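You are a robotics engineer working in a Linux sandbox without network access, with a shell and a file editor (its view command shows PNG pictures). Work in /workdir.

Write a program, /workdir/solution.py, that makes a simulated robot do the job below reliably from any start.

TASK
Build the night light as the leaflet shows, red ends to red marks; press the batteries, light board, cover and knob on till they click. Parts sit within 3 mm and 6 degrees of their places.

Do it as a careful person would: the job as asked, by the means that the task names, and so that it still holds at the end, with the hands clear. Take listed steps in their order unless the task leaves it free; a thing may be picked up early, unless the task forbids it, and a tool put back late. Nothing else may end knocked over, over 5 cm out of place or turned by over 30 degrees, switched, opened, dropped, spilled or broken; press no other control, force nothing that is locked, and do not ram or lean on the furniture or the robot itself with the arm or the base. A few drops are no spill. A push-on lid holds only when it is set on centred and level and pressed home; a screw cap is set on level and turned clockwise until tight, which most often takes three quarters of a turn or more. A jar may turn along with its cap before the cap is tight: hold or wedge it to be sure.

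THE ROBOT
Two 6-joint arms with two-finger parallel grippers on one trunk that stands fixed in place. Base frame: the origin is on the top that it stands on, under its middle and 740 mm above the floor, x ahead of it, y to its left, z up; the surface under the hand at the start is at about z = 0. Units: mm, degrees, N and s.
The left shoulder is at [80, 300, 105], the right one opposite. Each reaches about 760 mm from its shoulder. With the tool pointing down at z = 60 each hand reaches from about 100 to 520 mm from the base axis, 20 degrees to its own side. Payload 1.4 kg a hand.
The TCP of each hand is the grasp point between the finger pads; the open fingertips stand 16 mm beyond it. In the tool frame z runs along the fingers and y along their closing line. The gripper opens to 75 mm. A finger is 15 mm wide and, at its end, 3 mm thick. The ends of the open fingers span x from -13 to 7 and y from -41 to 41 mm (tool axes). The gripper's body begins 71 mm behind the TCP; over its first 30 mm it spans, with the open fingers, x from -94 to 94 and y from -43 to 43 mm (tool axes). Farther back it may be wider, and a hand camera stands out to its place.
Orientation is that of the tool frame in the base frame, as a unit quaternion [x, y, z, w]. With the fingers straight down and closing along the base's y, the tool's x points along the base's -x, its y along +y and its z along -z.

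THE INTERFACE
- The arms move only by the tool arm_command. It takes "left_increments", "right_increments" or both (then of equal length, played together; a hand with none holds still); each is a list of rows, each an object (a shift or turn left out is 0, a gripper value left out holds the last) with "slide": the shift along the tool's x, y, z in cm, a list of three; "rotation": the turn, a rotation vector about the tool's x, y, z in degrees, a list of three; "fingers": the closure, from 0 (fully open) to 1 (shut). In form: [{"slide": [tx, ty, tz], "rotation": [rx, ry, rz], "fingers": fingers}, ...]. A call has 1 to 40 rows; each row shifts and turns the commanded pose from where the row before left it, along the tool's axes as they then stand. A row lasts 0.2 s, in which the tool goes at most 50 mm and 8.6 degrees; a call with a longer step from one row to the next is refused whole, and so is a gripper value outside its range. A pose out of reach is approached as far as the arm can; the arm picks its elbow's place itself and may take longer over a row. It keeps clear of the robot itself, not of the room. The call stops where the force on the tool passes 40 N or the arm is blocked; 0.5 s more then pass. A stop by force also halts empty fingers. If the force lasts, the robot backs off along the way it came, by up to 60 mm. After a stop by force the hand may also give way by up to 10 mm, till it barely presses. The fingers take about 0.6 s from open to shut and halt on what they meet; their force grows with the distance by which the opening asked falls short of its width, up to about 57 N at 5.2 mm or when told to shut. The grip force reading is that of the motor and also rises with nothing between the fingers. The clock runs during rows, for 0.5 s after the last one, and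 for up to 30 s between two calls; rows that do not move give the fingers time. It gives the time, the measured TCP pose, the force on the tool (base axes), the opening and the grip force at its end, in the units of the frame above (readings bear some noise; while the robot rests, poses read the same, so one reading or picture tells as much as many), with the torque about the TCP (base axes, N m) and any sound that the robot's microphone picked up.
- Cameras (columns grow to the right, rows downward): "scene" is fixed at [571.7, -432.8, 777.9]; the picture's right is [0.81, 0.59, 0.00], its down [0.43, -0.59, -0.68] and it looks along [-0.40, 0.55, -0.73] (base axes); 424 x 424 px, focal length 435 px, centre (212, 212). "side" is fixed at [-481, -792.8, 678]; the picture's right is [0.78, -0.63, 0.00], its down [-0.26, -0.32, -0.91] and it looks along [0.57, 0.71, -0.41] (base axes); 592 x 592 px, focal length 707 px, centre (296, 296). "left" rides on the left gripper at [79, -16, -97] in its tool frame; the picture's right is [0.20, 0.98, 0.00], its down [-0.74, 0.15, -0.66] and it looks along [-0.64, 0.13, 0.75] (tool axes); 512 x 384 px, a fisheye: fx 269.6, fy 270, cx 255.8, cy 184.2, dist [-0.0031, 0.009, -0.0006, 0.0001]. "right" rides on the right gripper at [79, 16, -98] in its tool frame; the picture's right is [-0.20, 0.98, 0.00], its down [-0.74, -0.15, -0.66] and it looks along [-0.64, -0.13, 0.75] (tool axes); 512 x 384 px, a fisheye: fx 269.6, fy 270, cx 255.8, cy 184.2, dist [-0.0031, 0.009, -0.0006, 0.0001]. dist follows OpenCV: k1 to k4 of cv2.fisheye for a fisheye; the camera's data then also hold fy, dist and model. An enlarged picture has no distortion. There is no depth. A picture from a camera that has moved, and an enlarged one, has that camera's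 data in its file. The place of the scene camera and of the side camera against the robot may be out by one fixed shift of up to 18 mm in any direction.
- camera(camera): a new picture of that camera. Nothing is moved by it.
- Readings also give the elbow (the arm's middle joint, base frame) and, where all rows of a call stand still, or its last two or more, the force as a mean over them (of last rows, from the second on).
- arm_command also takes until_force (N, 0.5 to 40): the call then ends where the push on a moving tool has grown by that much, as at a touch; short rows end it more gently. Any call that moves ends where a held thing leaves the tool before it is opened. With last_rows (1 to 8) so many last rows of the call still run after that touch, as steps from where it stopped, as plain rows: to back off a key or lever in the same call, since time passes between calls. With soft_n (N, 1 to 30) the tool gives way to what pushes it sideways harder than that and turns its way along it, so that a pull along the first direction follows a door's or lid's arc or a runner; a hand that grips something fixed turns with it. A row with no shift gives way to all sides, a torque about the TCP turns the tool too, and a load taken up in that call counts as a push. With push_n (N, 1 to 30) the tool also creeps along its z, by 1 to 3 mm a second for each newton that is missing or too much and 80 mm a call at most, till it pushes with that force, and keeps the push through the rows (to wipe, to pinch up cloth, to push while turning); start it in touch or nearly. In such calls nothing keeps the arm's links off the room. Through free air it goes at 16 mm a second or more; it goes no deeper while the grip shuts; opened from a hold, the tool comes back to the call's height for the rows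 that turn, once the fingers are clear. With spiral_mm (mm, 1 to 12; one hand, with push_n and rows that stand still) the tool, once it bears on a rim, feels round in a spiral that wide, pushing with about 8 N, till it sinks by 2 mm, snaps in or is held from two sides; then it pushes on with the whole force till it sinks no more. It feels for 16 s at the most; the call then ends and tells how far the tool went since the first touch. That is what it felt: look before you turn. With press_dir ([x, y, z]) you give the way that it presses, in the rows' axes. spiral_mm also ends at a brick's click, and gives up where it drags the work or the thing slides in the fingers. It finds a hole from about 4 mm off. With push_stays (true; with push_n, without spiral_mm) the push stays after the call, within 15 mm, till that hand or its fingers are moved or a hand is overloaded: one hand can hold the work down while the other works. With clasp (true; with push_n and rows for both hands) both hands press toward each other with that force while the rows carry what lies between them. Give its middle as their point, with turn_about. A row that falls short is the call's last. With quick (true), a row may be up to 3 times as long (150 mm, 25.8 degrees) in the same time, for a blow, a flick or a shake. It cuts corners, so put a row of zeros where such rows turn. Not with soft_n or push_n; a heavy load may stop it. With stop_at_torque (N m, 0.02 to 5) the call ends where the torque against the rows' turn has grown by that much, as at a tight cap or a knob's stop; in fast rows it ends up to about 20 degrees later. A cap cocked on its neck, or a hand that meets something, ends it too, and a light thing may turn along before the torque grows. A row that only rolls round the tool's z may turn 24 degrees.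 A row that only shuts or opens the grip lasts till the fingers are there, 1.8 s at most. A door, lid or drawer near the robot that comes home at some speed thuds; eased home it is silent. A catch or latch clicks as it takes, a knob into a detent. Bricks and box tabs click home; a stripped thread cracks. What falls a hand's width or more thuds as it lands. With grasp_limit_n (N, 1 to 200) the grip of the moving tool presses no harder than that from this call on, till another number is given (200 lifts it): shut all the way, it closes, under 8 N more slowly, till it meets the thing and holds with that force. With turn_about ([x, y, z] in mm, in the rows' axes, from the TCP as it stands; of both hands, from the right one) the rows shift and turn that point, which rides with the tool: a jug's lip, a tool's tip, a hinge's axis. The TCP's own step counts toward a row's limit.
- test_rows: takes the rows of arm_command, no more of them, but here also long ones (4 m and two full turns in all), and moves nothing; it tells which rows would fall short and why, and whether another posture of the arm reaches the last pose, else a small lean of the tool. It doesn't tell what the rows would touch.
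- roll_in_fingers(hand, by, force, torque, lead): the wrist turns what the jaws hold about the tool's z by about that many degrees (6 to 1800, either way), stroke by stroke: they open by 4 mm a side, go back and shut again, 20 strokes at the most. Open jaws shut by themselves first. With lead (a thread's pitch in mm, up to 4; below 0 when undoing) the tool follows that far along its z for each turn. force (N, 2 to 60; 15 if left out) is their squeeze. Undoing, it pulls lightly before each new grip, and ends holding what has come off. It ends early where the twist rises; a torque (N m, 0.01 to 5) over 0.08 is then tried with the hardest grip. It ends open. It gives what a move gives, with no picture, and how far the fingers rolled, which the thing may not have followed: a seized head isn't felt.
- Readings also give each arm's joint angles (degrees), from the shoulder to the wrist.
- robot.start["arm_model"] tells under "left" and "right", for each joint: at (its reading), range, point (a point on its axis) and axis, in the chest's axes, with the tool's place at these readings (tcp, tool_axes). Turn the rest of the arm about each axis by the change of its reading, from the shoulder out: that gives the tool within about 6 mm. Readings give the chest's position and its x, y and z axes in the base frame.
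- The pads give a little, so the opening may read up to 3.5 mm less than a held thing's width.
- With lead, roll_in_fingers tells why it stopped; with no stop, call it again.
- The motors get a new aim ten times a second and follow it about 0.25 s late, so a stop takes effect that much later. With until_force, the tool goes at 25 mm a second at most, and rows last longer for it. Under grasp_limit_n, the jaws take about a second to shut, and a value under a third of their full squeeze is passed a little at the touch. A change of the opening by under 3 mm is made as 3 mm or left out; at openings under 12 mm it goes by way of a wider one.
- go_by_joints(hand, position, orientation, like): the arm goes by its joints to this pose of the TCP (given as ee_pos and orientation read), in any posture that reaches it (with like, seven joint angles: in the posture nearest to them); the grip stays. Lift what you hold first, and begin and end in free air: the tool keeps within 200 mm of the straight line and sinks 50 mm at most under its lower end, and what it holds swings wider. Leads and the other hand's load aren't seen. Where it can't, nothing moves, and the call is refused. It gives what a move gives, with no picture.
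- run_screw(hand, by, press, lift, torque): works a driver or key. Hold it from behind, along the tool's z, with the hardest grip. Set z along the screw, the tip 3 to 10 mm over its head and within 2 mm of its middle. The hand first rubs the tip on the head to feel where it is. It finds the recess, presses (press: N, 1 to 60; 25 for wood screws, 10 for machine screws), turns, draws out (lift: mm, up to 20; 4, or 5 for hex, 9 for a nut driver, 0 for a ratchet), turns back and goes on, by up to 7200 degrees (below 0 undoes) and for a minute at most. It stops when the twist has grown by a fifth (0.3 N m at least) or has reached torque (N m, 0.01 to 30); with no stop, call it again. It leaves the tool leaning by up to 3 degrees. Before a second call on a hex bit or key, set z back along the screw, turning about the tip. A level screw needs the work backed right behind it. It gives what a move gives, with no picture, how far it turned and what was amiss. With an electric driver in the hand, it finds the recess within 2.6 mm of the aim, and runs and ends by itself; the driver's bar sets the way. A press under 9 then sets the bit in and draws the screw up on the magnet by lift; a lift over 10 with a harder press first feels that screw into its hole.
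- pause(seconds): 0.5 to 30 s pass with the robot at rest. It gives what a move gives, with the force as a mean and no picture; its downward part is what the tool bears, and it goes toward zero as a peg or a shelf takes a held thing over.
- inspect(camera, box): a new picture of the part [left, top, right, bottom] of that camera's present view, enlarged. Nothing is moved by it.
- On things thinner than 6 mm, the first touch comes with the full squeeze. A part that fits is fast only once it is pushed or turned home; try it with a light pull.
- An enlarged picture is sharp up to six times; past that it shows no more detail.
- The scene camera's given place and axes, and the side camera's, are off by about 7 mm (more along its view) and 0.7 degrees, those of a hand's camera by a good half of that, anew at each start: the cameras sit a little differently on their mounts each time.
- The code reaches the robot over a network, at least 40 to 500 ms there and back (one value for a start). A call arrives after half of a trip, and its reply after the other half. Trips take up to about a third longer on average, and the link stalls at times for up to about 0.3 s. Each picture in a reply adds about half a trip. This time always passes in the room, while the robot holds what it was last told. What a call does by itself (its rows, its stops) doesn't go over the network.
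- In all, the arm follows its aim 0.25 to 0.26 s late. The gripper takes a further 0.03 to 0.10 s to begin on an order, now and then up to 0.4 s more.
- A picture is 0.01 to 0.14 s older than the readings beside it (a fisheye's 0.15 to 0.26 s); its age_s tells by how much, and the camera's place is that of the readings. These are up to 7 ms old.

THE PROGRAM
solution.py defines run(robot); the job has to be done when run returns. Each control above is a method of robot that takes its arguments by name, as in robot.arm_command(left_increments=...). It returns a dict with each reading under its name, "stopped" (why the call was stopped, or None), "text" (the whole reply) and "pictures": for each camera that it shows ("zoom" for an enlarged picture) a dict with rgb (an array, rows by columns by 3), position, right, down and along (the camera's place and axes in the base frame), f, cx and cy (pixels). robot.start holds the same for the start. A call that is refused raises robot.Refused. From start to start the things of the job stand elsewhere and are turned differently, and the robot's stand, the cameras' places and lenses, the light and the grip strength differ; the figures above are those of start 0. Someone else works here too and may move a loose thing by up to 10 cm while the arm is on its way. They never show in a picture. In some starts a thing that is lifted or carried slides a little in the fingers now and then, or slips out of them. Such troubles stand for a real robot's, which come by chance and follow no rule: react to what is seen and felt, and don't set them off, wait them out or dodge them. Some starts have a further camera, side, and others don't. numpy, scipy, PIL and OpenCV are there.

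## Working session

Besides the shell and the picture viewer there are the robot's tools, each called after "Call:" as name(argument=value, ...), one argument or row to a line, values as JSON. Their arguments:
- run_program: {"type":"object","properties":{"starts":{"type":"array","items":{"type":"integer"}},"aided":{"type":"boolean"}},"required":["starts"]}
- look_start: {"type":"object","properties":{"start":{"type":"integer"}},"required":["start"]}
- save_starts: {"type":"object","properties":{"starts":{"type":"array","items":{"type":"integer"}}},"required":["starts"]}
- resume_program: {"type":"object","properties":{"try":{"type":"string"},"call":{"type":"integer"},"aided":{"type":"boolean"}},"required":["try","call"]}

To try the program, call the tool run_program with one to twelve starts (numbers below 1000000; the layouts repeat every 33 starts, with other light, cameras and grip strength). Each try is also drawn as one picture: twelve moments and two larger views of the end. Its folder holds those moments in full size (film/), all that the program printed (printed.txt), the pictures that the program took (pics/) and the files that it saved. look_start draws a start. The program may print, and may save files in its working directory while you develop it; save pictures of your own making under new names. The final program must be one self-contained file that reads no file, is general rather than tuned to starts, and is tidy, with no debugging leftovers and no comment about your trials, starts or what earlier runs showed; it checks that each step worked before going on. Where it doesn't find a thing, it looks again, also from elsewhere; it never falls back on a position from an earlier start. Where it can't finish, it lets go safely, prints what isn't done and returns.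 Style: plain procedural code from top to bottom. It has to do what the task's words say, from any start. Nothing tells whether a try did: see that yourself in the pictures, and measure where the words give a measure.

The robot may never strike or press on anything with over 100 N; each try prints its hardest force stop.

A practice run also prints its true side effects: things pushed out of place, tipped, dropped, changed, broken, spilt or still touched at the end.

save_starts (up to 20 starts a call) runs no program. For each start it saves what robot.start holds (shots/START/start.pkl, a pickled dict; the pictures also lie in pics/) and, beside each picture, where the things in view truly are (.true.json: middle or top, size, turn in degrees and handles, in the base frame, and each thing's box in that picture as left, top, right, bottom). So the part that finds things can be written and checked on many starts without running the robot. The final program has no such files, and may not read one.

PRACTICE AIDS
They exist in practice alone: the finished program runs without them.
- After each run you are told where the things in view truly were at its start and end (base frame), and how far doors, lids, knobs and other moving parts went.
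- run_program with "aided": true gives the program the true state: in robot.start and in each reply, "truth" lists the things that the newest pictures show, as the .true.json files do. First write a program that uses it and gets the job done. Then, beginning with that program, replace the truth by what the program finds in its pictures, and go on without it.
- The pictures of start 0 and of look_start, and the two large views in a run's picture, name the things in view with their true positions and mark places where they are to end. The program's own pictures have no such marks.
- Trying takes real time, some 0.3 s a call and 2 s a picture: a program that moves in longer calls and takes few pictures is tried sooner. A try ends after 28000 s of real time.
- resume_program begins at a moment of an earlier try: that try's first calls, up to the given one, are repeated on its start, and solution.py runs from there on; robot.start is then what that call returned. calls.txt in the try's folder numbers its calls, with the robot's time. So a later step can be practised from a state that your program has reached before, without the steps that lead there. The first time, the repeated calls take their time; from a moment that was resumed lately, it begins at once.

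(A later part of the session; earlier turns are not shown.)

```bash
cd /workdir; cat lib/60_grips.py lib/40_belief.py
```

```text
# ---------------------------------------------------------------- choosing a grip

def grip_pose(x, y, tip, heading, pitch):
    """The tool in a part's frame: fingertips down to the height tip over (x, y), pitched about their closing line."""
    tool = turn(Z, heading) @ DOWN @ turn(Y, pitch)
    lowest = apply(tool, [(-5, 0, 16), (6, 0, 16), (-17, 0, 2)])[:, 2].min()
    pad = apply(tool, (0, 0, 11))
    return shift(x - pad[0], y - pad[1], tip - lowest) @ tool


def grips_from(side, spots, pitches, steepest=35):
    """Grips on the side of a part that is up in the frame side: the tool's pose in the part's frame, the way out from there,
    the width, a cost, and whether the part can be fitted so."""
    return [{"tool": side @ grip_pose(x, y, tip, heading, pitch), "out": side[:3, 2], "width": width,
             "cost": cost + 0.4 * abs(pitch) + 0.01 * pitch ** 2, "fits": fits and abs(pitch) <= steepest}
            for x, y, tip, heading, width, cost, fits in spots for pitch in pitches]


def panel_grips(name):
    """A panel is fitted by its top. One that has fallen may be taken by a side or the foot, or, lying flat, by two edges."""
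    tips = {"wave": ((0, 32), (30, 32)), "hill": ((35, 55),), "mountain": ((0, 78), (36, 76)),
            "sun": ((0, 105), (20, 96), (28, 96), (50, 66))}[name]
    spots = [(x, 0, tip, 0, 4.0, abs(x) * 0.3, True) for offset, tip in tips for x in sorted({offset, -offset})]
    grips, coarse = grips_from(np.eye(4), spots, np.arange(-75, 76, 5.0), 75), np.arange(-60, 61, 15.0)
    for way in (-1, 1):
        spots = [(-way * z, 0, 40, 0, 4.0, -15, False) for z in (25, panel_top(name, 60) - 12)]
        grips += grips_from(turn(Y, 90 * way), spots, coarse)
    grips += grips_from(turn(Y, 180), [(x, 0, tip, 0, 4.0, 0, False) for x, tip in ((0, -20), (-48, -34), (48, -34))], coarse)
    spans = [(0, 3.5, 90, 60.0), (0, 7, 90, 60.0)]
    for x in {"wave": (0, -45, 45), "hill": (0, -38, 38), "mountain": (), "sun": (-51, 51)}[name]:
        foot, top = TAB * (abs(x) > 30), panel_top(name, x + np.arange(-5, 6)).max()
        spans.append((x, (foot + top) / 2, 0, top - foot))
    spots = [(x, z, tip, heading + flip, width, 30 + 5 * tip + 0.2 * abs(x), False)
             for x, z, heading, width in spans for flip in (0, 180) for tip in (-1, -2.5)]
    return grips + grips_from(turn(X, 90), spots, (-45, -30, -15, 0, 15, 30, 45))


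def grips_of(name):
    if name in PANELS:
        return panel_grips(name)
    if name in BATTERIES:
        spots = [(x, 0, -5.3, heading, 14.2, abs(x) * 2, x == 0) for x in (0, -12, 12) for heading in (0, 180)]
        spots += [(0, 0, -5.3, heading, 50.0, 30, False) for heading in (90, -90)]
    elif name == "board":
        spots = [(x, 0, 6.5, heading, 36.0, abs(x), abs(x) < 15) for x in (0, -10, 10, -30, 30) for heading in (0, 180)]
    elif name == "cover":
        spots = [(x, 19, 33.5, heading, 49.4, abs(x), abs(x) < 15) for x in (0, -12, 12, -25, 25) for heading in (0, 180)]
    else:
        spots = [(0, 0, 4.0, 0, 21.8, 0, True)]
    return grips_from(np.eye(4), spots, np.arange(-60, 36, 5.0))


def stances_of(name, purpose):
    """How the hand may be turned about a part to "take", "fit" or "lay" it: the turns, what they add to its height, their costs.

    A turn either leaves the part as it looks, or leans it by what it will put up with."""
    spins = np.arange(0, 360, 15) if name == "knob" else (0, 180) if name in PANELS else (0,)
    if name in PANELS:
        leans, lift, cost = (0, -2.5, 2.5), 0.0, 8.0
    elif name in BATTERIES:
        leans, lift, cost = (0, -10, 10, -20, 20, -30, 30), 0.17 * (purpose == "take"), 1.0
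    else:
        leans, lift, cost = (0, -6, 6, -12, 12) if purpose == "take" and name == "board" else (0,), 0.25, 4.0
    spins, leans = (v.ravel() for v in np.meshgrid(spins, leans))
    return turn(Z, spins) @ turn(X, leans), lift * np.abs(leans), cost * np.abs(leans)


GRIPS = {name: grips_of(name) for name in PLACES}
RISE = {"first battery": 38, "second battery": 38, "board": 30, "cover": 55, "knob": 28, **{name: 20 for name in PANELS}}
PLAY = {"take": 12, "fit": 7, "lay": 8}
UNFIT = -2000.0
REGRIP = {name: -250.0 if name in PANELS else -70.0 for name in PLACES}


def rate_grips(job, hand, name, where, grips, purpose):
    """How well the hand gets to each grip on the part at the pose where, out of it, and straight up from there.

    Gives for each grip a score (UNFIT where it does not, very low where the fingertips brush something on their way in),
    and the turn, the lift and the way out of its best stance."""
    turns, lifts, costs = stances_of(name, purpose)
    tools = shift(z=lifts) @ where @ turns @ np.array([grip["tool"] for grip in grips])[:, None]
    ups = outs = np.broadcast_to(UP, tools.shape[:2] + (3,))
    if name in PANELS and purpose == "take":
        outs = np.einsum("sij,gj->gsi", (where @ turns)[:, :3, :3], [grip["out"] for grip in grips])
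    ways = RISE[name] * np.array([0 * ups, 0.5 * outs, outs, ups])
    q = true_joints(arm_errors(job, hand), shift(*np.moveaxis(ways, -1, 0)) @ tools, hand)
    reach = joint_room(q).min(0)
    score = np.full(reach.shape, UNFIT)
    room = surroundings(job, hand, name, parked=True)
    widths = np.array([grip["width"] for grip in grips])[:, None]
    for width in np.unique(widths):
        fit = (widths == width) & (reach > 1.5)
        if fit.any():
            balls = hand_balls(hand, min(75, width + PLAY[purpose]))
            free, wide = (clearance(job, hand, q[:, fit], some, room).min(0) for some in (balls, balls[30:]))
            merit = 3 * np.minimum(wide, 12) + 4 * np.minimum(reach[fit], 8) + 5 * np.minimum(free, 1)
            brushes = (free > -4) & (wide > -0.5) & (purpose == "take")
            score[fit] = np.where(free > -0.5, merit, np.where(brushes, merit - 300 + 30 * free, UNFIT))
    best = (score - costs).argmax(1)
    return (score - costs).max(1), turns[best], lifts[best], outs[np.arange(len(grips)), best]


def rate_held(job, hand, where, purpose):
    """How well the hand brings the part that it holds to the pose where, and how the part is then turned."""
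    arm = job["arms"][hand]
    scores, turns, *_ = rate_grips(job, hand, arm["holds"], where, [{"tool": inv(arm["grip"]), "width": arm["width"]}], purpose)
    return scores[0], turns[0]


def best_pick(job, name, where, fit_scores):
    """The best way to take a part from the pose where. fit_scores rates, for each hand that may, every grip at the part's place."""
    picks = []
    for hand, later in fit_scores.items():
        scores, turns, lifts, outs = rate_grips(job, hand, name, where, GRIPS[name], "take")
        scores += np.maximum(later, REGRIP[name]) - [grip["cost"] for grip in GRIPS[name]]
        k = scores.argmax()
        picks.append({"hand": hand, "grip": GRIPS[name][k], "turn": turns[k], "lift": lifts[k], "out": outs[k],
                      "score": scores[k], "direct": later[k] > REGRIP[name]})
    return max(picks, key=lambda pick: pick["score"])


def rate_place(job, name):
    fits = [grip["fits"] for grip in GRIPS[name]]
    return {hand: np.where(fits, rate_grips(job, hand, name, place_of(job, name), GRIPS[name], "fit")[0], UNFIT) for hand in SIDE}


def choose_halt(job, hand):
    """A free spot on the table where the hand can lay the part that it holds, to take it anew: its pose there, and the turn."""
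    name = job["arms"][hand]["holds"]
    random, fit_scores, room = job["random"], rate_place(job, name), surroundings(job, hand)
    spots = GROUND + random.uniform(-20, 20, GROUND.shape) * (1, 1, 0)
    free = np.maximum.reduceat((spots + (0, 0, 5)) @ room["planes"][:, :3].T + room["planes"][:, 3], room["first"], axis=1).min(1)
    free = np.minimum(free, length(spots[:, :2]) - 60) - length(BULK[name]["points"][:, :2]).max()
    fitter = max(SIDE, key=lambda h: fit_scores[h].max())
    weights = ramp(free, 0, 50) * ((spots[:, :2] @ room["bounds"][:, :2].T + room["bounds"][:, 2]).max(1) < 20) * (spots[:, 0] > 60)
    weights = weights * np.prod([ramp(FROM_FOOT[h], 120, 220) * ramp(FROM_FOOT[h], 540, 380) for h in (hand, fitter)], 0)
    best = UNFIT / 2, None, None
    for n, spot in enumerate(spots[random.choice(len(spots), 150, p=(weights + 1e-9) / (weights + 1e-9).sum())]):
        T = shift(*spot[:2], height_of(job, name)) @ turn(Z, random.uniform(-180, 180))
        score, like = rate_held(job, hand, T, "lay")
        if score > 0 and weights.max() > 0:
            score += best_pick(job, name, T, fit_scores)["score"] - 0.03 * length(spot - tool_pose(job, hand)[:3, 3])
            best = max(best, (score, T, like), key=lambda halt: halt[0])
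        if best[0] > 200 - 2 * n:
            break
    return best[1:]


def choose_meeting(job, giver):
    """Joint angles at which a hand can hold out its panel in mid-air, and how the other hand then takes it."""
    arm, random, taker = job["arms"][giver], job["random"], OTHER[giver]
    name, count = arm["holds"], 4000
    fit_scores = {taker: rate_place(job, name)[taker]}
    poses = shift(*random.uniform((150, -120, 160), (450, 120, 360), (count, 3)).T)
    poses[:, :3, :3] = Rotation.from_quat(random.normal(0, 1, (count, 4))).as_matrix()
    q = true_joints(arm_errors(job, giver), poses @ inv(arm["grip"]), giver)
    poses, q = poses[joint_room(q) > 8], q[joint_room(q) > 8]
    clear = clearance(job, giver, q, arm_balls(job, giver), surroundings(job, giver, parked=True)) > 40
    best = None, {"score": UNFIT / 2}
    for T, joints in zip(poses[clear][:40], q[clear]):
        meeting = {**job, "anchors": {**job["anchors"], name: T}, "arms": {**job["arms"], giver: {**arm, "q": joints}}}
        best = max(best, (joints, best_pick(meeting, name, T, fit_scores)), key=lambda plan: plan[1]["score"])
    return best


# ---------------------------------------------------------------- what is known: one Kalman filter for arms and things

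ARM_PART = {hand: np.arange(22) + 22 * n for n, hand in enumerate(SIDE)}
THING_PART = {name: np.arange(6) + 44 + 6 * n for n, name in enumerate(MODELS)}


def arm_errors(job, hand):
    return job["state"][ARM_PART[hand]]


def tool_pose(job, hand):
    return true_frames(arm_errors(job, hand), job["arms"][hand]["q"], hand)[-1]


def camera_pose(job, hand):
    return tool_pose(job, hand) @ job["arms"][hand]["mount"]


def held_pose(job, hand):
    return tool_pose(job, hand) @ job["arms"][hand]["grip"]


def anchor_of(job, name):
    """The thing with a pose of its own that this one is or sits on, and its place there."""
    return job["fitted"].get(name, (name, np.eye(4)))


def thing_pose(job, name):
    anchor, place = anchor_of(job, name)
    return job["anchors"][anchor] @ nudge(job["state"][THING_PART[anchor]]) @ place


def thing_poses(job):
    """Poses of all the things that are known and in no hand."""
    carried = [name for name, (holder, _) in job["fitted"].items() if holder in job["anchors"]]
    return {name: thing_pose(job, name) for name in (*job["anchors"], *carried)}


def expect(job, name, T, doubt):
    """Forget what was known of a thing, and take it to be about at T."""
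    part = THING_PART[name]
    job["fitted"].pop(name, None)
    job["anchors"][name], job["state"][part] = T, 0
    job["doubt"][part], job["doubt"][:, part] = 0, 0
    job["doubt"][np.ix_(part, part)] = doubt


def forget(job, name):
    job["anchors"].pop(name, None)
    job["fitted"].pop(name, None)


def lose(job, name):
    """A thing is not where it was expected; it is to be sought from there."""
    job["last seen"][name] = thing_pose(job, name)[:3, 3]
    forget(job, name)


def whole(job, name):
    """The shape of a thing with all that sits on it."""
    parts = [(name, np.eye(4))] + [(part, place) for part, (holder, place) in job["fitted"].items() if holder == name]
    return model_of([(apply(place, points), colour) for part, place in parts for points, colour in SOLIDS[part]])


def place_of(job, name):
    holder, place = job["goals"][name]
    return thing_pose(job, holder) @ place


def at_place(job, name):
    return anchor_of(job, name)[0] == anchor_of(job, job["goals"][name][0])[0]


def loosen(job, name, mm, degrees):
    """Allow for a thing having slid on the table."""
    anchor = anchor_of(job, name)[0]
    part, axes = THING_PART[anchor], np.kron(np.eye(2), thing_pose(job, anchor)[:3, :3])
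    job["doubt"][np.ix_(part, part)] += axes.T @ spread((mm, mm, 0), (0, 0, 0 if name == "knob" else degrees)) @ axes


def holds_out(job, hand):
    """Whether both hands are at work on a part that this one holds."""
    return job["arms"][hand]["holds"] in job["anchors"]


def predict(job, hand, name, state, q=None):
    """A thing's pose in the frame of a hand's camera, and how that depends on the state."""
    (anchor, place), arm = anchor_of(job, name), job["arms"][hand]
    part = np.r_[ARM_PART[hand], THING_PART[anchor]]
    states = state[part] + 0.01 * np.eye(29, 28, -1)
    cameras = true_frames(states[:, :22], np.tile(arm["q"] if q is None else q, (29, 1)), hand)[-1] @ arm["mount"]
    T = inv(cameras) @ job["anchors"][anchor] @ nudge(states[:, 22:]) @ place
    slopes = np.zeros((6, len(state)))
    slopes[:, part] = gap(T[0], T[1:]).T / 0.01
    return T[0], slopes


def play_of(job, name):
    """Covariance of a part's pose against the thing that it sits on."""
    if name not in job["fitted"]:
        return spread(0, 0)
    return spread((1, 0.5, 0.5), (2, 0.5, 0.7)) if name in PANELS else spread(0.6, 1)


def renew_left_over(job, hand):
    """The unexplained part of an arm's error holds only near where it was last seen."""
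    arm, part = job["arms"][hand], ARM_PART[hand][LEFT_OVER]
    keep = 0.8 * np.exp(-length((arm["q"] - arm["looked from"]) * JOINT_TRAVEL) / 200)
    arm["looked from"] = arm["q"]
    job["state"][part] *= keep
    job["doubt"][part] *= keep
    job["doubt"][:, part] *= keep
    job["doubt"][part, part] += (1 - keep ** 2) * ARM_SPREAD[LEFT_OVER] ** 2


def believe(job, hand, name, fit, limit=80):
    """Take in a thing's fitted pose, unless it is too unlike what was expected."""
    state, doubt = job["state"], job["doubt"]
    size, eye = np.ptp(MODELS[name]["points"], axis=0).max(), inv(fit["pose"])[:3, 3]
    depth = np.r_[eye, 0, 0, 0] * (0.3 + length(eye) / 500) / size
    noise = fit["noise"] + np.outer(depth, depth) + spread(0.15 + length(eye) / 2000, 0.05 + (10 + length(eye) / 10) / size)
    noise += play_of(job, name)
    for _ in range(3):
        T, slopes = predict(job, hand, name, state)
        surprise = gap(T, fit["pose"]) + fit["step"] + slopes @ (state - job["state"])
        weight = inv(slopes @ doubt @ slopes.T + noise)
        oddness = surprise @ weight @ surprise
        if oddness > 16:
            weight = inv(slopes @ doubt @ slopes.T + noise * oddness / 16)
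        gain = doubt @ slopes.T @ weight
        state = job["state"] + gain @ surprise
    fit["oddness"] = oddness
    if oddness > limit:
        return False
    doubt = doubt - gain @ slopes @ doubt
    job["state"], job["doubt"] = state, (doubt + doubt.T) / 2
    return True
```

```bash
cd /workdir; cat lib/57_looking.py lib/58_search.py
```

```text
# ---------------------------------------------------------------- looking with a hand's camera

def zoom(job, hand, points, rim=10.0):
    """An enlarged picture that holds these points of the camera's frame, as far as they are in view."""
    lens = job["arms"][hand]["lens"]
    uv = project(lens, points)
    low, high = np.clip(uv.min(0) - rim, 0, lens["size"]), np.clip(uv.max(0) + rim, 0, lens["size"])
    side = np.clip(max(high - low), 56, 300)
    corner = np.clip((low + high - side) / 2, 0, lens["size"] - side)
    reply = job["robot"].inspect(camera=hand, box=[int(v) for v in (*corner, *(corner + side))])
    pic = prepare(reply["pictures"]["zoom"], job["arms"][hand]["tone"])
    pic["hand"] = model_of(hand_solids(job["arms"][hand]["opening"])), inv(job["arms"][hand]["mount"])
    return pic


def in_sight(job, hand, pic, but):
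    """The shapes that the hand's camera may show, in its frame, save the named ones."""
    arm, back = job["arms"][hand], inv(camera_pose(job, hand))
    things = {name: back @ T for name, T in thing_poses(job).items()}
    if arm["holds"]:
        things[arm["holds"]] = inv(arm["mount"]) @ arm["grip"]
    scene = [pic["hand"]]
    for name, T in things.items():
        uv = project(pic, apply(T, BULK[name]["points"]))
        if name not in but and T[2, 3] > 0 and (uv.max(0) > 0).all() and (uv.min(0) < pic["size"]).all():
            scene.append((MODELS[name], T))
    return scene


def pixel_doubt(pic, model, T, doubt):
    """By how many pixels the outline may be off."""
    corners = box(*zip(model["points"].min(0), model["points"].max(0)))
    moves = apply(T @ nudge(np.linalg.cholesky(doubt).T), corners)
    return float(np.median(length(length(project(pic, moves) - project(pic, apply(T, corners))).T)))


def fit_near(pic, model, T, doubt, others):
    """Fit a shape that is expected at T."""
    off = pixel_doubt(pic, model, T, doubt)
    wide = doubt * 4 + spread(0.5, 0.3)
    fits = [fit_pose(pic, model, T, wide, others, reaches=(14, 10, 8, 5, 4, 3) if off > 3 else (8, 6, 4, 3))]
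    if off > 6 or fits[0]["share"] < 0.7:
        start = match_colours(pic, model, T, others, min(3 * off + 10, 150))[1]
        fits.append(fit_pose(pic, model, start, wide, others, T, (18, 14, 10, 8, 5, 4, 3, 3)))
    return max(fits, key=lambda fit: fit["share"] * fit["count"] ** 0.3)


def sighted(fit):
    return fit["share"] > 0.55 and fit["count"] >= 20


def shape_of(job, name):
    """What a thing is told by, and the names of all that this takes in. Panels throw shadows that look like the cover's slots."""
    if name == "rack":
        return whole(job, name), [part for part in MODELS if anchor_of(job, part)[0] == name]
    shaded = name == "cover" and any(anchor_of(job, panel)[0] == name for panel in PANELS)
    return PLAIN_COVER if shaded else MODELS[name], [name]


def observe(job, hand, name):
    """Look at a thing where it is expected and take in what is seen. Tells whether it was there, or close by."""
    renew_left_over(job, hand)
    T, slopes = predict(job, hand, name, job["state"])
    doubt = slopes @ job["doubt"] @ slopes.T + play_of(job, name)
    model, parts = shape_of(job, name)
    pic = zoom(job, hand, apply(T, model["points"]), 8 + 2 * pixel_doubt(job["arms"][hand]["lens"], model, T, doubt))
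    others = in_sight(job, hand, pic, parts)
    fit = fit_near(pic, model, T, doubt, others)
    seen = sighted(fit) and believe(job, hand, name, fit, 30)
    if sighted(fit) and not seen and name in job["anchors"]:
        SAY(job, '  MOVED?', name, fit["oddness"])
        loosen(job, name, 15, 10)
        seen = believe(job, hand, name, fit)
    TRACE(job, "observe" if seen else "UNSEEN", model, pic, T, fit, others, name)
    return seen


def between_pads(grip, meant):
    """The pose nearest to grip that a thing taken at the pose meant can have: it can only slide and turn on the pads."""
    return PAD @ nudge(gap(PAD, grip @ inv(meant) @ PAD) * (1, 0, 1, 0, 1, 0)) @ inv(PAD) @ meant


def fit_held(pic, name, grip, mount, others, down):
    """The pose of a thing in the fingers: about as before, unless it is clearly seen to have slid on the pads, most likely down.

    A panel shows edge-on, so its plane is taken from the pads."""
    slopes = gap(grip, PAD @ nudge(0.01 * np.eye(6)) @ inv(PAD) @ grip).T / 0.01
    give, first = (0.15, 0.5) if name in PANELS else (0.8, 3.0)

    def fitted(start, mm, reach, lead):
        doubt = slopes @ spread((mm, give, mm), (1.3 * give, 0.65 * mm, 1.3 * give)) @ slopes.T
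        fit = fit_pose(pic, MODELS[name], inv(mount) @ start, doubt, others, reaches=np.geomspace(reach, 3, 6))
        off_plane = abs(gap(PAD, mount @ fit["pose"] @ inv(grip) @ PAD)[Y]) / give
        return {**fit, "merit": lead + fit["share"] * (fit["count"] >= 15) - 0.045 * off_plane}

    fits = [fitted(grip, first, reach, 0.13) for reach in (4, 8, 13)]
    if max(fit["merit"] for fit in fits) < 0.95:
        fits += [fitted(PAD @ shift(*down * mm) @ turn(Y, a) @ inv(PAD) @ grip, 3.0, 13, 0) for mm in (-4, 3, 9) for a in (-5, 0, 5)]
    return max(fits, key=lambda fit: fit["merit"])


def observe_held(job, hand):
    """See how a thing sits in the fingers."""
    arm = job["arms"][hand]
    name, grip = arm["holds"], between_pads(arm["grip"], arm["meant"])
    pic = zoom(job, hand, apply(inv(arm["mount"]) @ grip, MODELS[name]["points"]), 16)
    others = in_sight(job, hand, pic, [name])
    fit = fit_held(pic, name, grip, arm["mount"], others, -tool_pose(job, hand)[Z, :3] * (1, 0, 1))
    TRACE(job, "held", MODELS[name], pic, inv(arm["mount"]) @ grip, fit, others, name)
    if fit["merit"] > 0.58:
        seen = arm["mount"] @ fit["pose"]
        arm["grip"] = between_pads(seen, arm["meant"]) if name in PANELS else seen


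def find_mount(job, hand):
    """Find where the camera truly sits on the hand from the outline of the fingers at three openings."""
    arm = job["arms"][hand]
    T, doubt = inv(arm["mount"]), spread(4.5, 0.4)
    for opening in (45, 15, 75):
        set_fingers(job, hand, opening)
        pic = zoom(job, hand, apply(T, box((-20, 6), (-opening / 2 - 12, opening / 2 + 12), (-35, 16))), 18)
        model, _ = pic["hand"]
        body = [(model_of([(box((-94, 20), (-80, 80), (-92, -50)), "dark")]), T)]
        fit = fit_pose(pic, model, T, doubt, body, reaches=(40, 30, 20, 14, 8, 5, 4, 3))
        TRACE(job, "mount", model, pic, T, fit, body, "hand")
        if fit["share"] > 0.7:
            T, doubt = fit["pose"], fit["doubt"] + spread(0.1, 0.02)
    arm["mount"] = inv(T)
    return doubt[0, 0] < 1


def view_quality(job, hand, q, points, distance):
    """From 0 to 1: how well the hand's camera shows each point from each of the joint angles q."""
    arm = job["arms"][hand]
    camera = true_frames(arm_errors(job, hand), q, hand)[-1] @ arm["mount"]
    local = apply(inv(camera), points)
    uv, far = project(arm["lens"], local), length(local)
    framed = ramp(uv[..., 1], 8, 30) * ramp(uv[..., 1], 165, 140) * ramp(np.abs(uv[..., 0] - 256), 235, 190)
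    if arm["holds"]:
        grid = np.stack(np.meshgrid(*(np.arange(0, n, 8) for n in arm["lens"]["size"])), -1)
        met = cast_rays(BULK[arm["holds"]], inv(arm["mount"]) @ arm["grip"], rays(arm["lens"], grid).reshape(-1, 3))[1]
        framed *= sample((met < 0).reshape(grid.shape[:2]).astype(np.float32), uv / 8)
    steep = ramp((camera[:, 2, 3:] - points[:, 2]) / far, 0.35, 0.7)
    return framed * steep / (1 + ((far - distance) / distance) ** 2 * np.where(far > distance, 2.0, 4.0))


def choose_view(job, hand, points, weights, distance, unlike=None):
    """Go where the hand's camera shows most of the weighted points. Gives how well it shows each, or None."""
    arm, random = job["arms"][hand], job["random"]
    count = 5000
    targets = points[random.choice(len(points), count, p=weights / weights.sum())]
    aims = turn(Z, random.uniform(-180, 180, count)) @ turn(X, random.uniform(0, 55, count)) @ turn(Z, random.uniform(-180, 180, count))
    cameras = shift(*targets.T) @ aims @ DOWN @ shift(z=-distance * random.uniform(0.7, 1.8, count)) @ turn(X, -21)
    q = np.vstack([true_joints(arm_errors(job, hand), cameras @ inv(arm["mount"]), hand),
                   random.uniform((-110, -55, 40, 20, -35, -100), (110, 45, 140, 84, 35, 100), (count, 6))])
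    q = q[joint_room(q) > 4]
    score = view_quality(job, hand, q, targets[:150], distance).mean(1) / (1 + length((q - arm["q"]) * JOINT_TRAVEL) / 1500)
    if unlike is not None:
        eyes = (frames(q, hand)[-1] @ arm["mount"])[:, :3, 3]
        score *= ramp(length(eyes - unlike), 40, 140)
    room, balls = surroundings(job, hand), arm_balls(job, hand)
    order, tries = np.argsort(-score)[:min(1500, np.count_nonzero(score))], 0
    for some in np.split(order, range(100, len(order), 100)):
        for k in some[clearance(job, hand, q[some], balls, room) > 25][:2]:
            if travel(job, hand, q[k]):
                return view_quality(job, hand, q[k][None], points, distance)[0]
            tries += 1
        if tries > 4:
            break
    return None


# ---------------------------------------------------------------- finding things

# What gives a thing away from afar: the colours of a patch, its middle in the thing's frame, and its size.
MARKS = {"base": (("dark",), (0, 0, 16), 32), "cover": (("wood",), (0, 0, 32), 32), "rack": (tuple(PANELS.values()), (0, 0, 45), 32),
         "rest": (("brown",), (0, 0, 3), 20), **{name: (("cell",), (-7, 0, 0), 6) for name in BATTERIES},
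         "board": (("red",), (-33, 0, 14), 6), "knob": (("dark",), (0, 0, 10), 7)}
GROUND = box(np.arange(-160, 801, 40), np.arange(-840, 841, 40), (0,))
FROM_FOOT = {hand: length(GROUND[:, :2] - FOOT[hand][:2, 3]) for hand in SIDE}


def mask_known(job, hand, pic, without=()):
    """Mark the pixels that show the robot or a known thing, so that nothing is sought there."""
    camera, arm = camera_pose(job, hand), job["arms"][hand]
    uv = np.stack(np.meshgrid(*(np.arange(0, n, 4) + 1.5 for n in pic["size"])), -1)
    directions = rays(pic, uv).reshape(-1, 3)
    scene = [pic["hand"]] + [(BULK[name], inv(camera) @ T) for name, T in thing_poses(job).items() if name not in without]
    scene += [(PLATE, inv(camera) @ FOOT[h] @ shift(z=-105)) for h in SIDE]
    scene += [(BULK[arm["holds"]], inv(arm["mount"]) @ arm["grip"])] if arm["holds"] else []
    hidden = colours_along(scene, directions)[1] >= 0
    upper, outer = body_balls(job, hand, arm["q"], np.zeros((0, 4)))
    balls = np.vstack([robot_balls(job, hand), upper, outer[2:]])
    centres = apply(inv(camera), balls[:, :3])
    hidden |= (directions @ centres.T > np.sqrt(np.maximum(np.sum(centres ** 2, 1) - (0.85 * balls[:, 3]) ** 2, 0))).any(1)
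    hidden |= directions[:, 2] < 0.55
    hidden = cv2.dilate(hidden.reshape(uv.shape[:2]).astype(np.float32), np.ones((3, 3)))
    pic["open"] = 1 - cv2.resize(hidden, pic["rgb"].shape[1::-1], interpolation=cv2.INTER_NEAREST)


def overview(job, hand):
    pic = prepare(job["robot"].camera(camera=hand)["pictures"][hand], job["arms"][hand]["tone"])
    pic["hand"] = model_of(hand_solids(job["arms"][hand]["opening"])), inv(job["arms"][hand]["mount"])
    return pic


def marks_in(job, hand, pic, name):
    """Where the picture shows something like a thing: the score of the match and the pose on the table, best first."""
    (colours, middle, size), camera = MARKS[name], camera_pose(job, hand)
    cell, height = max(2.5, size / 4), height_of(job, name) + middle[2]
    x, y = np.meshgrid(np.arange(-180, 820, cell), np.arange(-860, 860, cell))
    points = np.stack([x, y, 0 * x + height], -1)
    uv = project(pic, apply(inv(camera), points))
    seen = inside(pic, uv) * sample(pic["open"], uv)
    like = seen * sample(sum(colour_map(pic, NAMES.index(colour), 1) for colour in colours), uv)
    near, far = (cv2.GaussianBlur(like, (0, 0), k * size / cell) / (cv2.GaussianBlur(seen, (0, 0), k * size / cell) + 0.1) for k in (1, 2.5))
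    clear = (near - far) * (length(points - camera[:3, 3]) < 800)
    peaks = (clear == cv2.dilate(clear, np.ones((7, 7)))) & (clear > 0.06)
    model, others, marks = whole(job, name), in_sight(job, hand, pic, [name]), []
    turns = turn(Z, np.arange(0, 1 if name == "knob" else 360, 15)) @ shift(*-np.array(middle))
    for point in points[peaks][np.argsort(-clear[peaks])[:12 if name == "knob" else 4]]:
        reach = (4 + 0.6 * size) * pic["f"] / length(point - camera[:3, 3])
        matches = [match_colours(pic, model, T, others, reach) for T in inv(camera) @ shift(*point) @ turns]
        best = int(np.argmax([score for score, _ in matches]))
        ray = camera[:3, :3] @ apply(matches[best][1], middle)
        marks.append((matches[best][0], shift(*camera[:3, 3] + ray * (height - camera[2, 3]) / ray[2]) @ turns[best]))
    return sorted(marks, key=lambda mark: -mark[0])


def height_of(job, name):
    """How high the origin of a loose thing's frame is over the table."""
    return 7.4 if name in BATTERIES else PLACES[name][1][2, 3] if name == "cover" and "base" in job["fitted"] else 0.0


def lying_doubt(name, mm, degrees):
    """Covariance of a thing that lies somewhere on the table; a battery's end may be propped up, and a panel may lean."""
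    if name in PANELS:
        return spread(mm, degrees)
    if name in BATTERIES:
        return spread((mm, mm, 1.2), (0.2, 3, degrees))
    return spread((mm, mm, 0.3), (0.25, 0.25, 0.1 if name == "knob" else degrees))


def make_out(job, hand, name, guesses):
    """Take a closer look at what may be a thing at one of these poses. Tells whether it is; then it is known from now on."""
    model, back = whole(job, name), inv(camera_pose(job, hand))
    pic = zoom(job, hand, apply(back @ guesses[0], model["points"]), 14)
    others, fits = in_sight(job, hand, pic, [name]), []
    corners = apply(back @ guesses[0], BULK[name]["points"])
    hidden = colours_along(others, corners / length(corners)[:, None])[0] < length(corners) - 30
    if np.mean(inside(pic, project(pic, corners)) & ~hidden) < (0.5 if name in PANELS else 0.8):
        return False
    for guess in guesses:
        expect(job, name, guess, lying_doubt(name, 8, 6))
        T, slopes = predict(job, hand, name, job["state"])
        fit = fit_near(pic, model, T, slopes @ job["doubt"] @ slopes.T, others)
        fits.append({**fit, "match": match_colours(pic, model, fit["pose"], others, 2)[0], "guess": guess})
    fit = max(fits, key=lambda fit: fit["share"] * fit["match"])
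    expect(job, name, fit["guess"], lying_doubt(name, 60, 30))
    found = sighted(fit) and fit["share"] > 0.7 and fit["match"] > 0.2 and believe(job, hand, name, fit)
    TRACE(job, "found %.2f %s" % (fit["match"], found), model, pic, back @ fit["guess"], fit, others, name)
    if found:
        job["known ground"] = np.vstack([job["known ground"], thing_pose(job, name)[:2, 3]])
    else:
        forget(job, name)
    return found


def spot_panel(job, hand, pic, name):
    """Poses, however tilted, at which a picture seems to show a fallen panel, best first."""
    camera, random, corners = camera_pose(job, hand), job["random"], BULK[name]["points"]
    mask_known(job, hand, pic, [other for other in MODELS if other != "leaflet"])
    grid = np.stack(np.meshgrid(*(np.arange(0, n, 4) for n in pic["size"])), -1)
    depth = colours_along(in_sight(job, hand, pic, [name]), rays(pic, grid).reshape(-1, 3))[0]
    depth = np.minimum(depth, 2000).reshape(grid.shape[:2]).astype(np.float32)
    evidence = (2 * colour_map(pic, NAMES.index(PANELS[name]), 1) - 1) * pic["open"]
    face = box(np.arange(-56, 57, 8), (0,), np.arange(3, 128, 8))
    face = face[(face[:, 2] < panel_top(name, face[:, 0])) & ((face[:, 2] > TAB) | (np.abs(face[:, 0]) < 30))]

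    def scores(poses):
        P = apply(inv(camera) @ poses, face)
        uv, far, lowest = project(pic, P), length(P), apply(poses, corners)[..., 2].min(1)
        facing = np.abs(np.sum(P * (poses[:, None, :3, 1] @ camera[:3, :3]), -1)) / far + 0.05
        shown = inside(pic, uv) & (sample(depth, uv / 4) > far - 6)
        agreement = np.mean(shown * sample(evidence, uv) * facing * (300 / far) ** 2, 1)
        return agreement * ramp(lowest, -25, -3) * ramp(lowest, 300, 0)

    weights, count = np.maximum(sample(cv2.blur(evidence, (5, 5)), grid), 0).ravel().astype(float) ** 3, 4000
    if weights.sum() < 4:
        return []
    tilts = np.where(random.random(count) < 0.3, 90, random.uniform(0, 90, count))
    poses = turn(Z, random.uniform(-180, 180, count)) @ turn(X, tilts) @ turn(Y, random.uniform(-180, 180, count) * random.integers(0, 2, count))
    poses = poses @ shift(*-face[random.integers(len(face), size=count)].T)
    heights = random.choice((0, 0, 6, 19, 42), count) - apply(poses, corners)[..., 2].min(1)
    directions = rays(pic, grid.reshape(-1, 2)[random.choice(len(weights), count, p=weights / weights.sum())]) @ camera[:3, :3].T
    poses = shift(*(camera[:3, 3] + directions * ((heights - camera[2, 3]) / np.minimum(directions[:, 2], -0.05))[:, None]).T) @ poses
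    first, middle, found = scores(poses), shift(*face.mean(0)), []
    for _ in range(4):
        best = poses[np.argsort(-first)[:4]]
        for n in range(12):
            steps = nudge(random.normal(0, 1, (150, 6)) * np.repeat((7, 9), 3) * 0.8 ** n)
            best = np.vstack([best[:1], best[random.integers(len(best), size=150)] @ middle @ steps @ inv(middle)])
            best = best[np.argsort(-scores(best))[:8]]
        found.append((scores(best)[0], best[0]))
        first[np.abs(poses[:, :3, 1] @ poses[first.argmax(), :3, 1]) > 0.9] = -1
    SAY(job, '  panel', name, [(round(float(s), 2), T[:3, 3].round(), T[:3, 1].round(2)) for s, T in found])
    return [T for score, T in sorted(found, key=lambda match: -match[0]) if score > 0.1]


def see_panel(job, hand, pic, name):
    """Find a fallen panel in a hand's picture, and make sure of its pose from elsewhere."""
    guesses = spot_panel(job, hand, pic, name)
    if guesses and make_out(job, hand, name, guesses):
        if not any(look_at(job, hand, name, 230, camera_pose(job, hand)[:3, 3]) for _ in range(2)):
            forget(job, name)


def see_leaflet(job, hand, pic):
    """Find the leaflet in a hand's picture, or make its place more certain."""
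    mask_known(job, hand, pic, ["leaflet"])
    camera = camera_pose(job, hand)
    if "leaflet" in job["anchors"]:
        T, score = refine_leaflet(pic, inv(camera) @ thing_pose(job, "leaflet"), 18.0, 5.0, job["random"])
    else:
        T, score = spot_leaflet(pic, camera, job["random"])
    SAY(job, '  leaflet', hand, '%.2f' % score, (camera @ T)[:3, 3])
    if score < 0.65:
        return False
    if "leaflet" not in job["anchors"]:
        place_leaflet(job, camera @ T)
    return believe(job, hand, "leaflet", {"pose": T, "step": np.zeros(6), "noise": spread(6, 1.5)})


def place_leaflet(job, T):
    expect(job, "leaflet", shift(*T[:2, 3]) @ turn(Z, np.degrees(np.arctan2(T[1, 0], T[0, 0]))), lying_doubt("leaflet", 25, 4))
    job["known ground"] = np.vstack([job["known ground"], T[:2, 3]])


def find_leaflet(job):
    """Try the fixed cameras for the leaflet."""
    for camera in ("scene", "side"):
        if camera in job["robot"].start["pictures"] and "leaflet" not in job["anchors"]:
            pic = prepare(job["robot"].camera(camera=camera)["pictures"][camera])
            T, score = spot_leaflet(pic, pic["camera"], job["random"])
            SAY(job, '  leaflet', camera, '%.2f' % score, (pic["camera"] @ T)[:3, 3])
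            if score > 0.65:
                place_leaflet(job, pic["camera"] @ T)


def around(spot, radius):
    return np.exp(-0.5 * (length(GROUND[:, :2] - spot[:2]) / radius) ** 2)


def likely_ground(job):
    """Weights for where things may lie: within reach, and in front of the leaflet."""
    weights = ramp(np.minimum(*FROM_FOOT.values()), 760, 450) * ramp(GROUND[:, 0], -200, 100)
    if "leaflet" in job["anchors"]:
        leaflet = thing_pose(job, "leaflet")
        x, y, _ = apply(inv(leaflet), GROUND).T
        weights *= (0.03 + around(apply(leaflet, (0, -330, 0)), 280)) * ((np.abs(x) > 220) | (y < -110))
    return weights + 1e-6


def search(job, names, last_seen=None, looks=20):
    """Look over the table from place after place till the things are found. Tells whether they were."""
    weights = {name: likely_ground(job) * (1 if last_seen is None else 0.003 + around(last_seen, 80)) for name in names}
    for _ in range(looks):
        missing = [name for name in names if name not in job["anchors"]]
        if not missing:
            break
        wanted = sum(weights[name] / weights[name].sum() for name in missing)
        hand = max(SIDE, key=lambda h: wanted @ ramp(FROM_FOOT[h], 750, 300) * job["random"].uniform(0.6, 1))
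        park(job, OTHER[hand])
        aimed = choose_view(job, hand, GROUND, wanted, 400 if last_seen is None else 300)
        if aimed is None:
            continue
        renew_left_over(job, hand)
        pic = overview(job, hand)
        for name in missing:
            weights[name] *= 1 - 0.4 * aimed
            if name == "leaflet":
                see_leaflet(job, hand, pic)
                continue
            if name in PANELS:
                see_panel(job, hand, pic, name)
                continue
            mask_known(job, hand, pic, ["rest"])
            local, size = apply(inv(camera_pose(job, hand)), GROUND), 10 + MARKS[name][2]
            uv = project(pic, local)
            shown = inside(pic, uv, size) * sample(cv2.erode(pic["open"], np.ones((size, size))), uv[None])[0]
            weights[name] *= 1 - 0.8 * shown * ramp(length(local), 800, 500)
            for score, guess in marks_in(job, hand, pic, name)[:2]:
                SAY(job, '  mark', name, guess[:2, 3], '%.2f' % score)
                if score > 0.2 and make_out(job, hand, name, guess @ turn(Z, (0,) if name == "knob" else (0, -12, 12, 180, 168, 192))):
                    break
                weights[name] *= 1 + MARKS[name][2] / 7 * ramp(score, 0.1, 0.3) * around(guess[:3, 3], 60)
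    return all(name in job["anchors"] for name in names)


def look_at(job, hand, name, distance=230, unlike=None):
    """Go where the hand's camera shows a known thing, and observe it."""
    points = MODELS[name]["points"]
    corners = apply(thing_pose(job, name), box(*zip(points.min(0), points.max(0))))
    if choose_view(job, hand, corners, np.ones(8), distance, unlike) is None:
        return False
    if name == "leaflet":
        renew_left_over(job, hand)
        return see_leaflet(job, hand, overview(job, hand))
    return observe(job, hand, name)


def nearer_hand(T):
    return "left" if T[1, 3] > 0 else "right"


def survey(job):
    """Find all the things on the table."""
    find_leaflet(job)
    if not search(job, ["leaflet"]):
        raise Trouble("the leaflet was not found")
    search(job, [name for name in MARKS if name != "rest"])
    search(job, ["rest"], looks=4)
    any(look_at(job, nearer_hand(thing_pose(job, "leaflet")), "leaflet", 450) for _ in range(3))
```

```bash
cd /workdir; cat lib.py; cat lib/10_geometry.py | sed -n 60,139p; cat devlib/wrap.py; cat build.sh; ls runs | tail -50 | tr '\n' ' '
```

```text
import json, glob, pickle, os, sys, time
for _f in sorted(glob.glob('/workdir/lib/*.py')): exec(compile(open(_f).read(), _f, 'exec'))
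from mont import mont
np.set_printoptions(precision=2, suppress=True, linewidth=220)
TRUE = {'lamp base': 'base', 'slotted cover': 'cover', 'panel rack': 'rack', 'light board': 'board', 'battery': 'first battery', 'battery2': 'second battery', 'dimmer knob': 'knob', 'battery rest': 'rest', 'leaflet': 'leaflet', **{p + ' panel': p for p in PANELS}}
def true_pose(t):
    return shift(*t['centre'][:2], t['foot_top_z'][0] + (7.1 if t['name'] == 'battery' else 0)) @ turn(Z, t['yaw'])
def layout(s):
    th = {}
    for f in sorted(glob.glob(f'/workdir/shots/{s % 33}/pics/*.true.json')):
        for t in json.load(open(f))['things']:
            k = t['name']
            if k == 'battery' and 'battery' in th and np.hypot(*(np.array(th['battery']['centre']) - t['centre'])[:2]) > 10: k = 'battery2'
            th[k] = t
    return {TRUE[k]: true_pose(t) for k, t in th.items()}
def SAY(job, *a, only=True): print(*a) if only else None
def TRACE(*a): pass
def KEEP(*a): pass
def load_job(run, tag):
    L = pickle.load(open(f'/workdir/runs/{run}/log.pkl', 'rb'))
    key = [k for k in L['jobs'] if tag == k[0] or tag == k[1]][0]
    return {'goals': dict(PLACES), **pickle.loads(L['jobs'][key])}, L
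_LOGS = {}
def load_trace(run, n):
    """the trace n of a run with its picture"""
    if run not in _LOGS: _LOGS[run] = pickle.load(open(f'/workdir/runs/{run}/log.pkl', 'rb'))
    L = _LOGS[run]
    t = [t for t in L['traces'] if t['n'] == n][0]
    k = sum(e[0] == 'inspect' for e in L['log'][:t['call'] + 1])
    f = sorted(glob.glob(f'/workdir/runs/{run}/pics/*_zoom.png'), key=lambda f: int(os.path.basename(f).split('_')[0]))[k - 1]
    hand = L['log'][t['call']][1]['camera']
    p = dict(L['log'][t['call']][2]['pictures']['zoom'], rgb=cv2.imread(f)[..., ::-1])
    pic = prepare(p, t['tone'])
    pic['hand'] = model_of(hand_solids(t['opening'][hand])), inv(t['mount'][hand])
    others = [pic['hand'] if k == 'hand' else (MODELS[k], P) for k, P in t['others']]
    return t, pic, others, hand
def overlay(pic, model, poses, others):
    im = cv2.cvtColor(np.ascontiguousarray(pic['rgb']), cv2.COLOR_RGB2BGR)
    for T, c in poses:
        s = outline_samples(pic, model, T, others, 6.0)
        for u, v in project(pic, apply(T, s['P'])): cv2.circle(im, (int(round(u * 8)), int(round(v * 8))), 6, c, -1, cv2.LINE_AA, 3)
    return im
def length(v):
    return np.linalg.norm(v, axis=-1)


def spread(mm, degrees):
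    """Covariance of a pose."""
    return np.diag(np.r_[np.broadcast_to(mm, 3), np.broadcast_to(degrees, 3)] ** 2.0)


def ramp(x, low, high):
    return np.clip((x - low) / (high - low), 0.0, 1.0)


# ---------------------------------------------------------------- the arms

SIDE = {"left": 1.0, "right": -1.0}
FOOT = {hand: shift(60, 300 * side, 105) for hand, side in SIDE.items()}
SHOULDER, UPPER, FORE, BEND, WRIST = 20.0, 264.0, 252.25, 13.75, 74.0
WRIST_TO_TCP = shift(44.0, 0, 166.3)
JOINT_RANGE = np.array([(-148, 148), (-88, 118), (24, 175), (-88, 88), (-80, 80), (-118, 118)]).T
DOWN = turn(Y, 180)
PAD = shift(z=10)


def frames(q, hand):
    """Frames of the upper arm, forearm, wrist link, roll housing and tool at the joint angles q."""
    q = np.moveaxis(np.asarray(q, float), -1, 0)
    upper = FOOT[hand] @ turn(Z, q[0]) @ shift(SHOULDER) @ turn(Y, q[1])
    fore = upper @ shift(z=UPPER) @ turn(Y, q[2] - BEND)
    wrist = fore @ shift(z=FORE) @ turn(Y, q[3] + BEND)
    housing = wrist @ shift(z=WRIST) @ turn(X, q[4])
    return upper, fore, wrist, housing, housing @ turn(Z, q[5]) @ WRIST_TO_TCP


def solve_joints(tool, hand):
    """Elbow-up joint angles for a tool pose; where the arm is too short, the elbow is straight."""
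    W = inv(FOOT[hand]) @ tool @ inv(WRIST_TO_TCP)
    swing = np.degrees(np.arctan2(W[..., 1, 3], W[..., 0, 3]))
    M = turn(Z, -swing) @ W
    pitch = np.arctan2(-M[..., 0, 2], -M[..., 2, 2]) + np.pi
    r, z = M[..., 0, 3] - SHOULDER - WRIST * np.sin(pitch), M[..., 2, 3] - WRIST * np.cos(pitch)
    fold = np.arccos(np.clip((r * r + z * z - UPPER ** 2 - FORE ** 2) / (2 * UPPER * FORE), -1, 1))
    lift = np.arctan2(r, z) - np.arctan2(FORE * np.sin(fold), UPPER + FORE * np.cos(fold))
    tilt, roll = -np.arcsin(np.clip(M[..., 1, 2], -1, 1)), np.arctan2(M[..., 1, 0], M[..., 1, 1])
    lift, fold, pitch, tilt, roll = np.degrees([lift, fold, pitch, tilt, roll])
    return np.stack([swing, lift, fold + BEND, pitch - lift - fold - BEND, tilt, roll], -1)


def joint_room(q):
    """Degrees by which the joints stay inside their working ranges."""
    return np.minimum(q - JOINT_RANGE[0], JOINT_RANGE[1] - q).min(-1)


# An arm's errors: joint offsets, the pose of its foot, the sag of four joints, and what is left over at the tool.
ARM_SPREAD = np.r_[2, 2, 2, 3.5, 3, 3, 12, 8, 8, 1, 1.5, 0.3, 0.4, 0.4, 1.5, 1.5, 0.7, 0.7, 0.7, 0.22, 0.22, 0.22]
OFFSETS, STAND, SAG, LEFT_OVER = slice(0, 6), slice(6, 12), slice(12, 16), slice(16, 22)


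def joint_errors(errors, q, hand):
    *links, tool = frames(q, hand)
    weight = tool[..., :3, :] @ [-35, 0, -90, 1]
    levers = [np.cross(link[..., :3, axis], weight - link[..., :3, 3])[..., 2] for link, axis in zip(links, (Y, Y, Y, X))]
    sag = -errors[..., SAG] * np.stack(levers, -1) / 300
    return errors[..., OFFSETS] + np.concatenate([0 * sag[..., :1], sag, 0 * sag[..., :1]], -1)


def true_frames(errors, q, hand):
    """Where the links and the tool truly are when the joints read q."""
    stand = FOOT[hand] @ nudge(errors[..., STAND]) @ inv(FOOT[hand])
    *links, tool = (stand @ link for link in frames(q + joint_errors(errors, q, hand), hand))
    return links + [tool @ nudge(errors[..., LEFT_OVER])]


def true_joints(errors, tool, hand):
    """What the joints must read for the tool to be truly at this pose."""
    stand = FOOT[hand] @ nudge(errors[STAND]) @ inv(FOOT[hand])
    q = solve_joints(inv(stand) @ tool @ inv(nudge(errors[LEFT_OVER])), hand)
    return q - joint_errors(errors, q - errors[OFFSETS], hand)




# ---------------------------------------------------------------- development wrapper
import pickle, time, traceback, sys
np.set_printoptions(precision=1, suppress=True, linewidth=200)
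TRUE = {'lamp base': 'base', 'slotted cover': 'cover', 'panel rack': 'rack', 'light board': 'board', 'battery': 'first battery', 'dimmer knob': 'knob', 'battery rest': 'rest', 'leaflet': 'leaflet', **{p + ' panel': p for p in PANELS}}
SAID = open('said.txt', 'w')
DEV = {'n': 0, 'traces': []}
def true_pose(t):
    return shift(*t['centre'][:2], t['foot_top_z'][0] + (7.1 if t['name'] == 'battery' else 0)) @ turn(Z, t['yaw'])
class Logged:
    def __init__(self, robot):
        self.r = robot; self.log = []; self.start = robot.start; self.Refused = robot.Refused; self.calls = 0; self.last = robot.start
        self.log.append(('start', {}, self.strip(robot.start), 0))
    def strip(self, r):
        d = {k: v for k, v in r.items() if k != 'pictures'}
        d['pictures'] = {k: {a: b for a, b in p.items() if a != 'rgb'} for k, p in r.get('pictures', {}).items()}
        return d
    def __getattr__(self, name):
        f = getattr(self.r, name)
        def call(**kw):
            t = time.time()
            r = f(**kw)
            self.calls += 1; self.last = r
            self.log.append((name, kw, self.strip(r), time.time() - t))
            return r
        return call
def SAY(job, *a, only=True):
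    if not only: return
    r = job['robot']
    t = [e[2]['time_s'] for e in r.log[-8:] if 'time_s' in e[2]]
    print('[%d %.0fs]' % (r.calls, t[-1] if t else -1), *a, file=SAID, flush=True)
def overlay(pic, model, poses, others):
    im = cv2.cvtColor(np.ascontiguousarray(pic['rgb']), cv2.COLOR_RGB2BGR)
    for T, c in poses:
        try:
            s = outline_samples(pic, model, T, others, 6.0)
            for u, v in project(pic, apply(T, s['P'])): cv2.circle(im, (int(round(u * 8)), int(round(v * 8))), 6, c, -1, cv2.LINE_AA, 3)
        except Exception: pass
    return im
def TRACE(job, tag, model, pic, T, fit, others, label):
    DEV['n'] += 1
    SAY(job, '  #%d %s %s share %.2f n %d odd %.0f moved' % (DEV['n'], tag, label, fit['share'], fit['count'], fit.get('oddness', -1)), gap(T, fit['pose']))
    im = overlay(pic, model, [(T, (255, 0, 255)), (fit['pose'], (0, 255, 0))], others)
    cv2.putText(im, '%d %s %s %.2f' % (DEV['n'], tag, label, fit['share']), (4, 16), 0, 0.55, (0, 255, 255), 2)
    cv2.imwrite('t%03d.jpg' % DEV['n'], im, [cv2.IMWRITE_JPEG_QUALITY, 80])
    DEV['traces'].append({'n': DEV['n'], 'call': job['robot'].calls, 'tag': tag, 'name': label, 'T': T, 'fit': fit, 'q': {h: a['q'] for h, a in job['arms'].items()},
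                          'mount': {h: a['mount'] for h, a in job['arms'].items()}, 'tone': pic['tone'],
                          'others': [(next((k for k, m in MODELS.items() if m is o), 'hand'), P) for o, P in others],
                          'opening': {h: a['opening'] for h, a in job['arms'].items()}})
def KEEP(job, tag):
    DEV.setdefault('jobs', {})[(job['robot'].calls, tag)] = pickle.dumps({k: ({h: {a: ({x: y for x, y in b.items() if isinstance(x, str) and x not in ('rgb', 'feature', 'balanced')} if a == 'lens' else b) for a, b in arm.items()} for h, arm in v.items()} if k == 'arms' else v) for k, v in job.items() if k not in ('robot', 'fixed')})
real_run = run
def run(robot):
    r = Logged(robot); t = time.process_time()
    try:
        real_run(r)
    except Exception:
        traceback.print_exc(file=sys.stdout)
    finally:
        print('calls', r.calls, 'cpu %.0f' % (time.process_time() - t))
        pickle.dump({'log': r.log, **DEV}, open('log.pkl', 'wb'))
#!/bin/bash
# build.sh dev [extra.py]  |  build.sh final
cd /workdir
if [ "$1" = final ]; then cat lib/*.py | grep -v -E '^\s*(TRACE|SAY|KEEP)\(' | cat -s > /tmp/s.py; python3 - <<'PY'
import re
s=''.join(open(f).read() for f in sorted(__import__('glob').glob('/workdir/lib/*.py')))
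s=re.sub(r'^[ ]*(TRACE|SAY|KEEP)\(.*\n','',s,flags=re.M)
open('/workdir/solution.py','w').write(s.rstrip()+'\n')
PY
else cat lib/*.py $2 devlib/wrap.py > solution.py; fi
python3 -m py_compile solution.py && wc -l solution.py
010_start7 011_start1 011_start7 012_start0 012_start1 012_start2 013_start0 013_start1 013_start2 014_start1 014_start15 014_start2 014_start31 015_start34 015_start35 015_start48 016_start33 016_start36 016_start37 016_start38 016_start39 016_start40 016_start41 016_start42 016_start43 016_start44 016_start45 016_start46 017_start0 017_start1 017_start10 017_start3 017_start4 017_start6 017_start7 017_start8 018_start47 018_start49 018_start50 018_start51 018_start52 018_start53 018_start54 018_start55 018_start56 018_start57 018_start58 018_start62 019_start57 020_start50 
```

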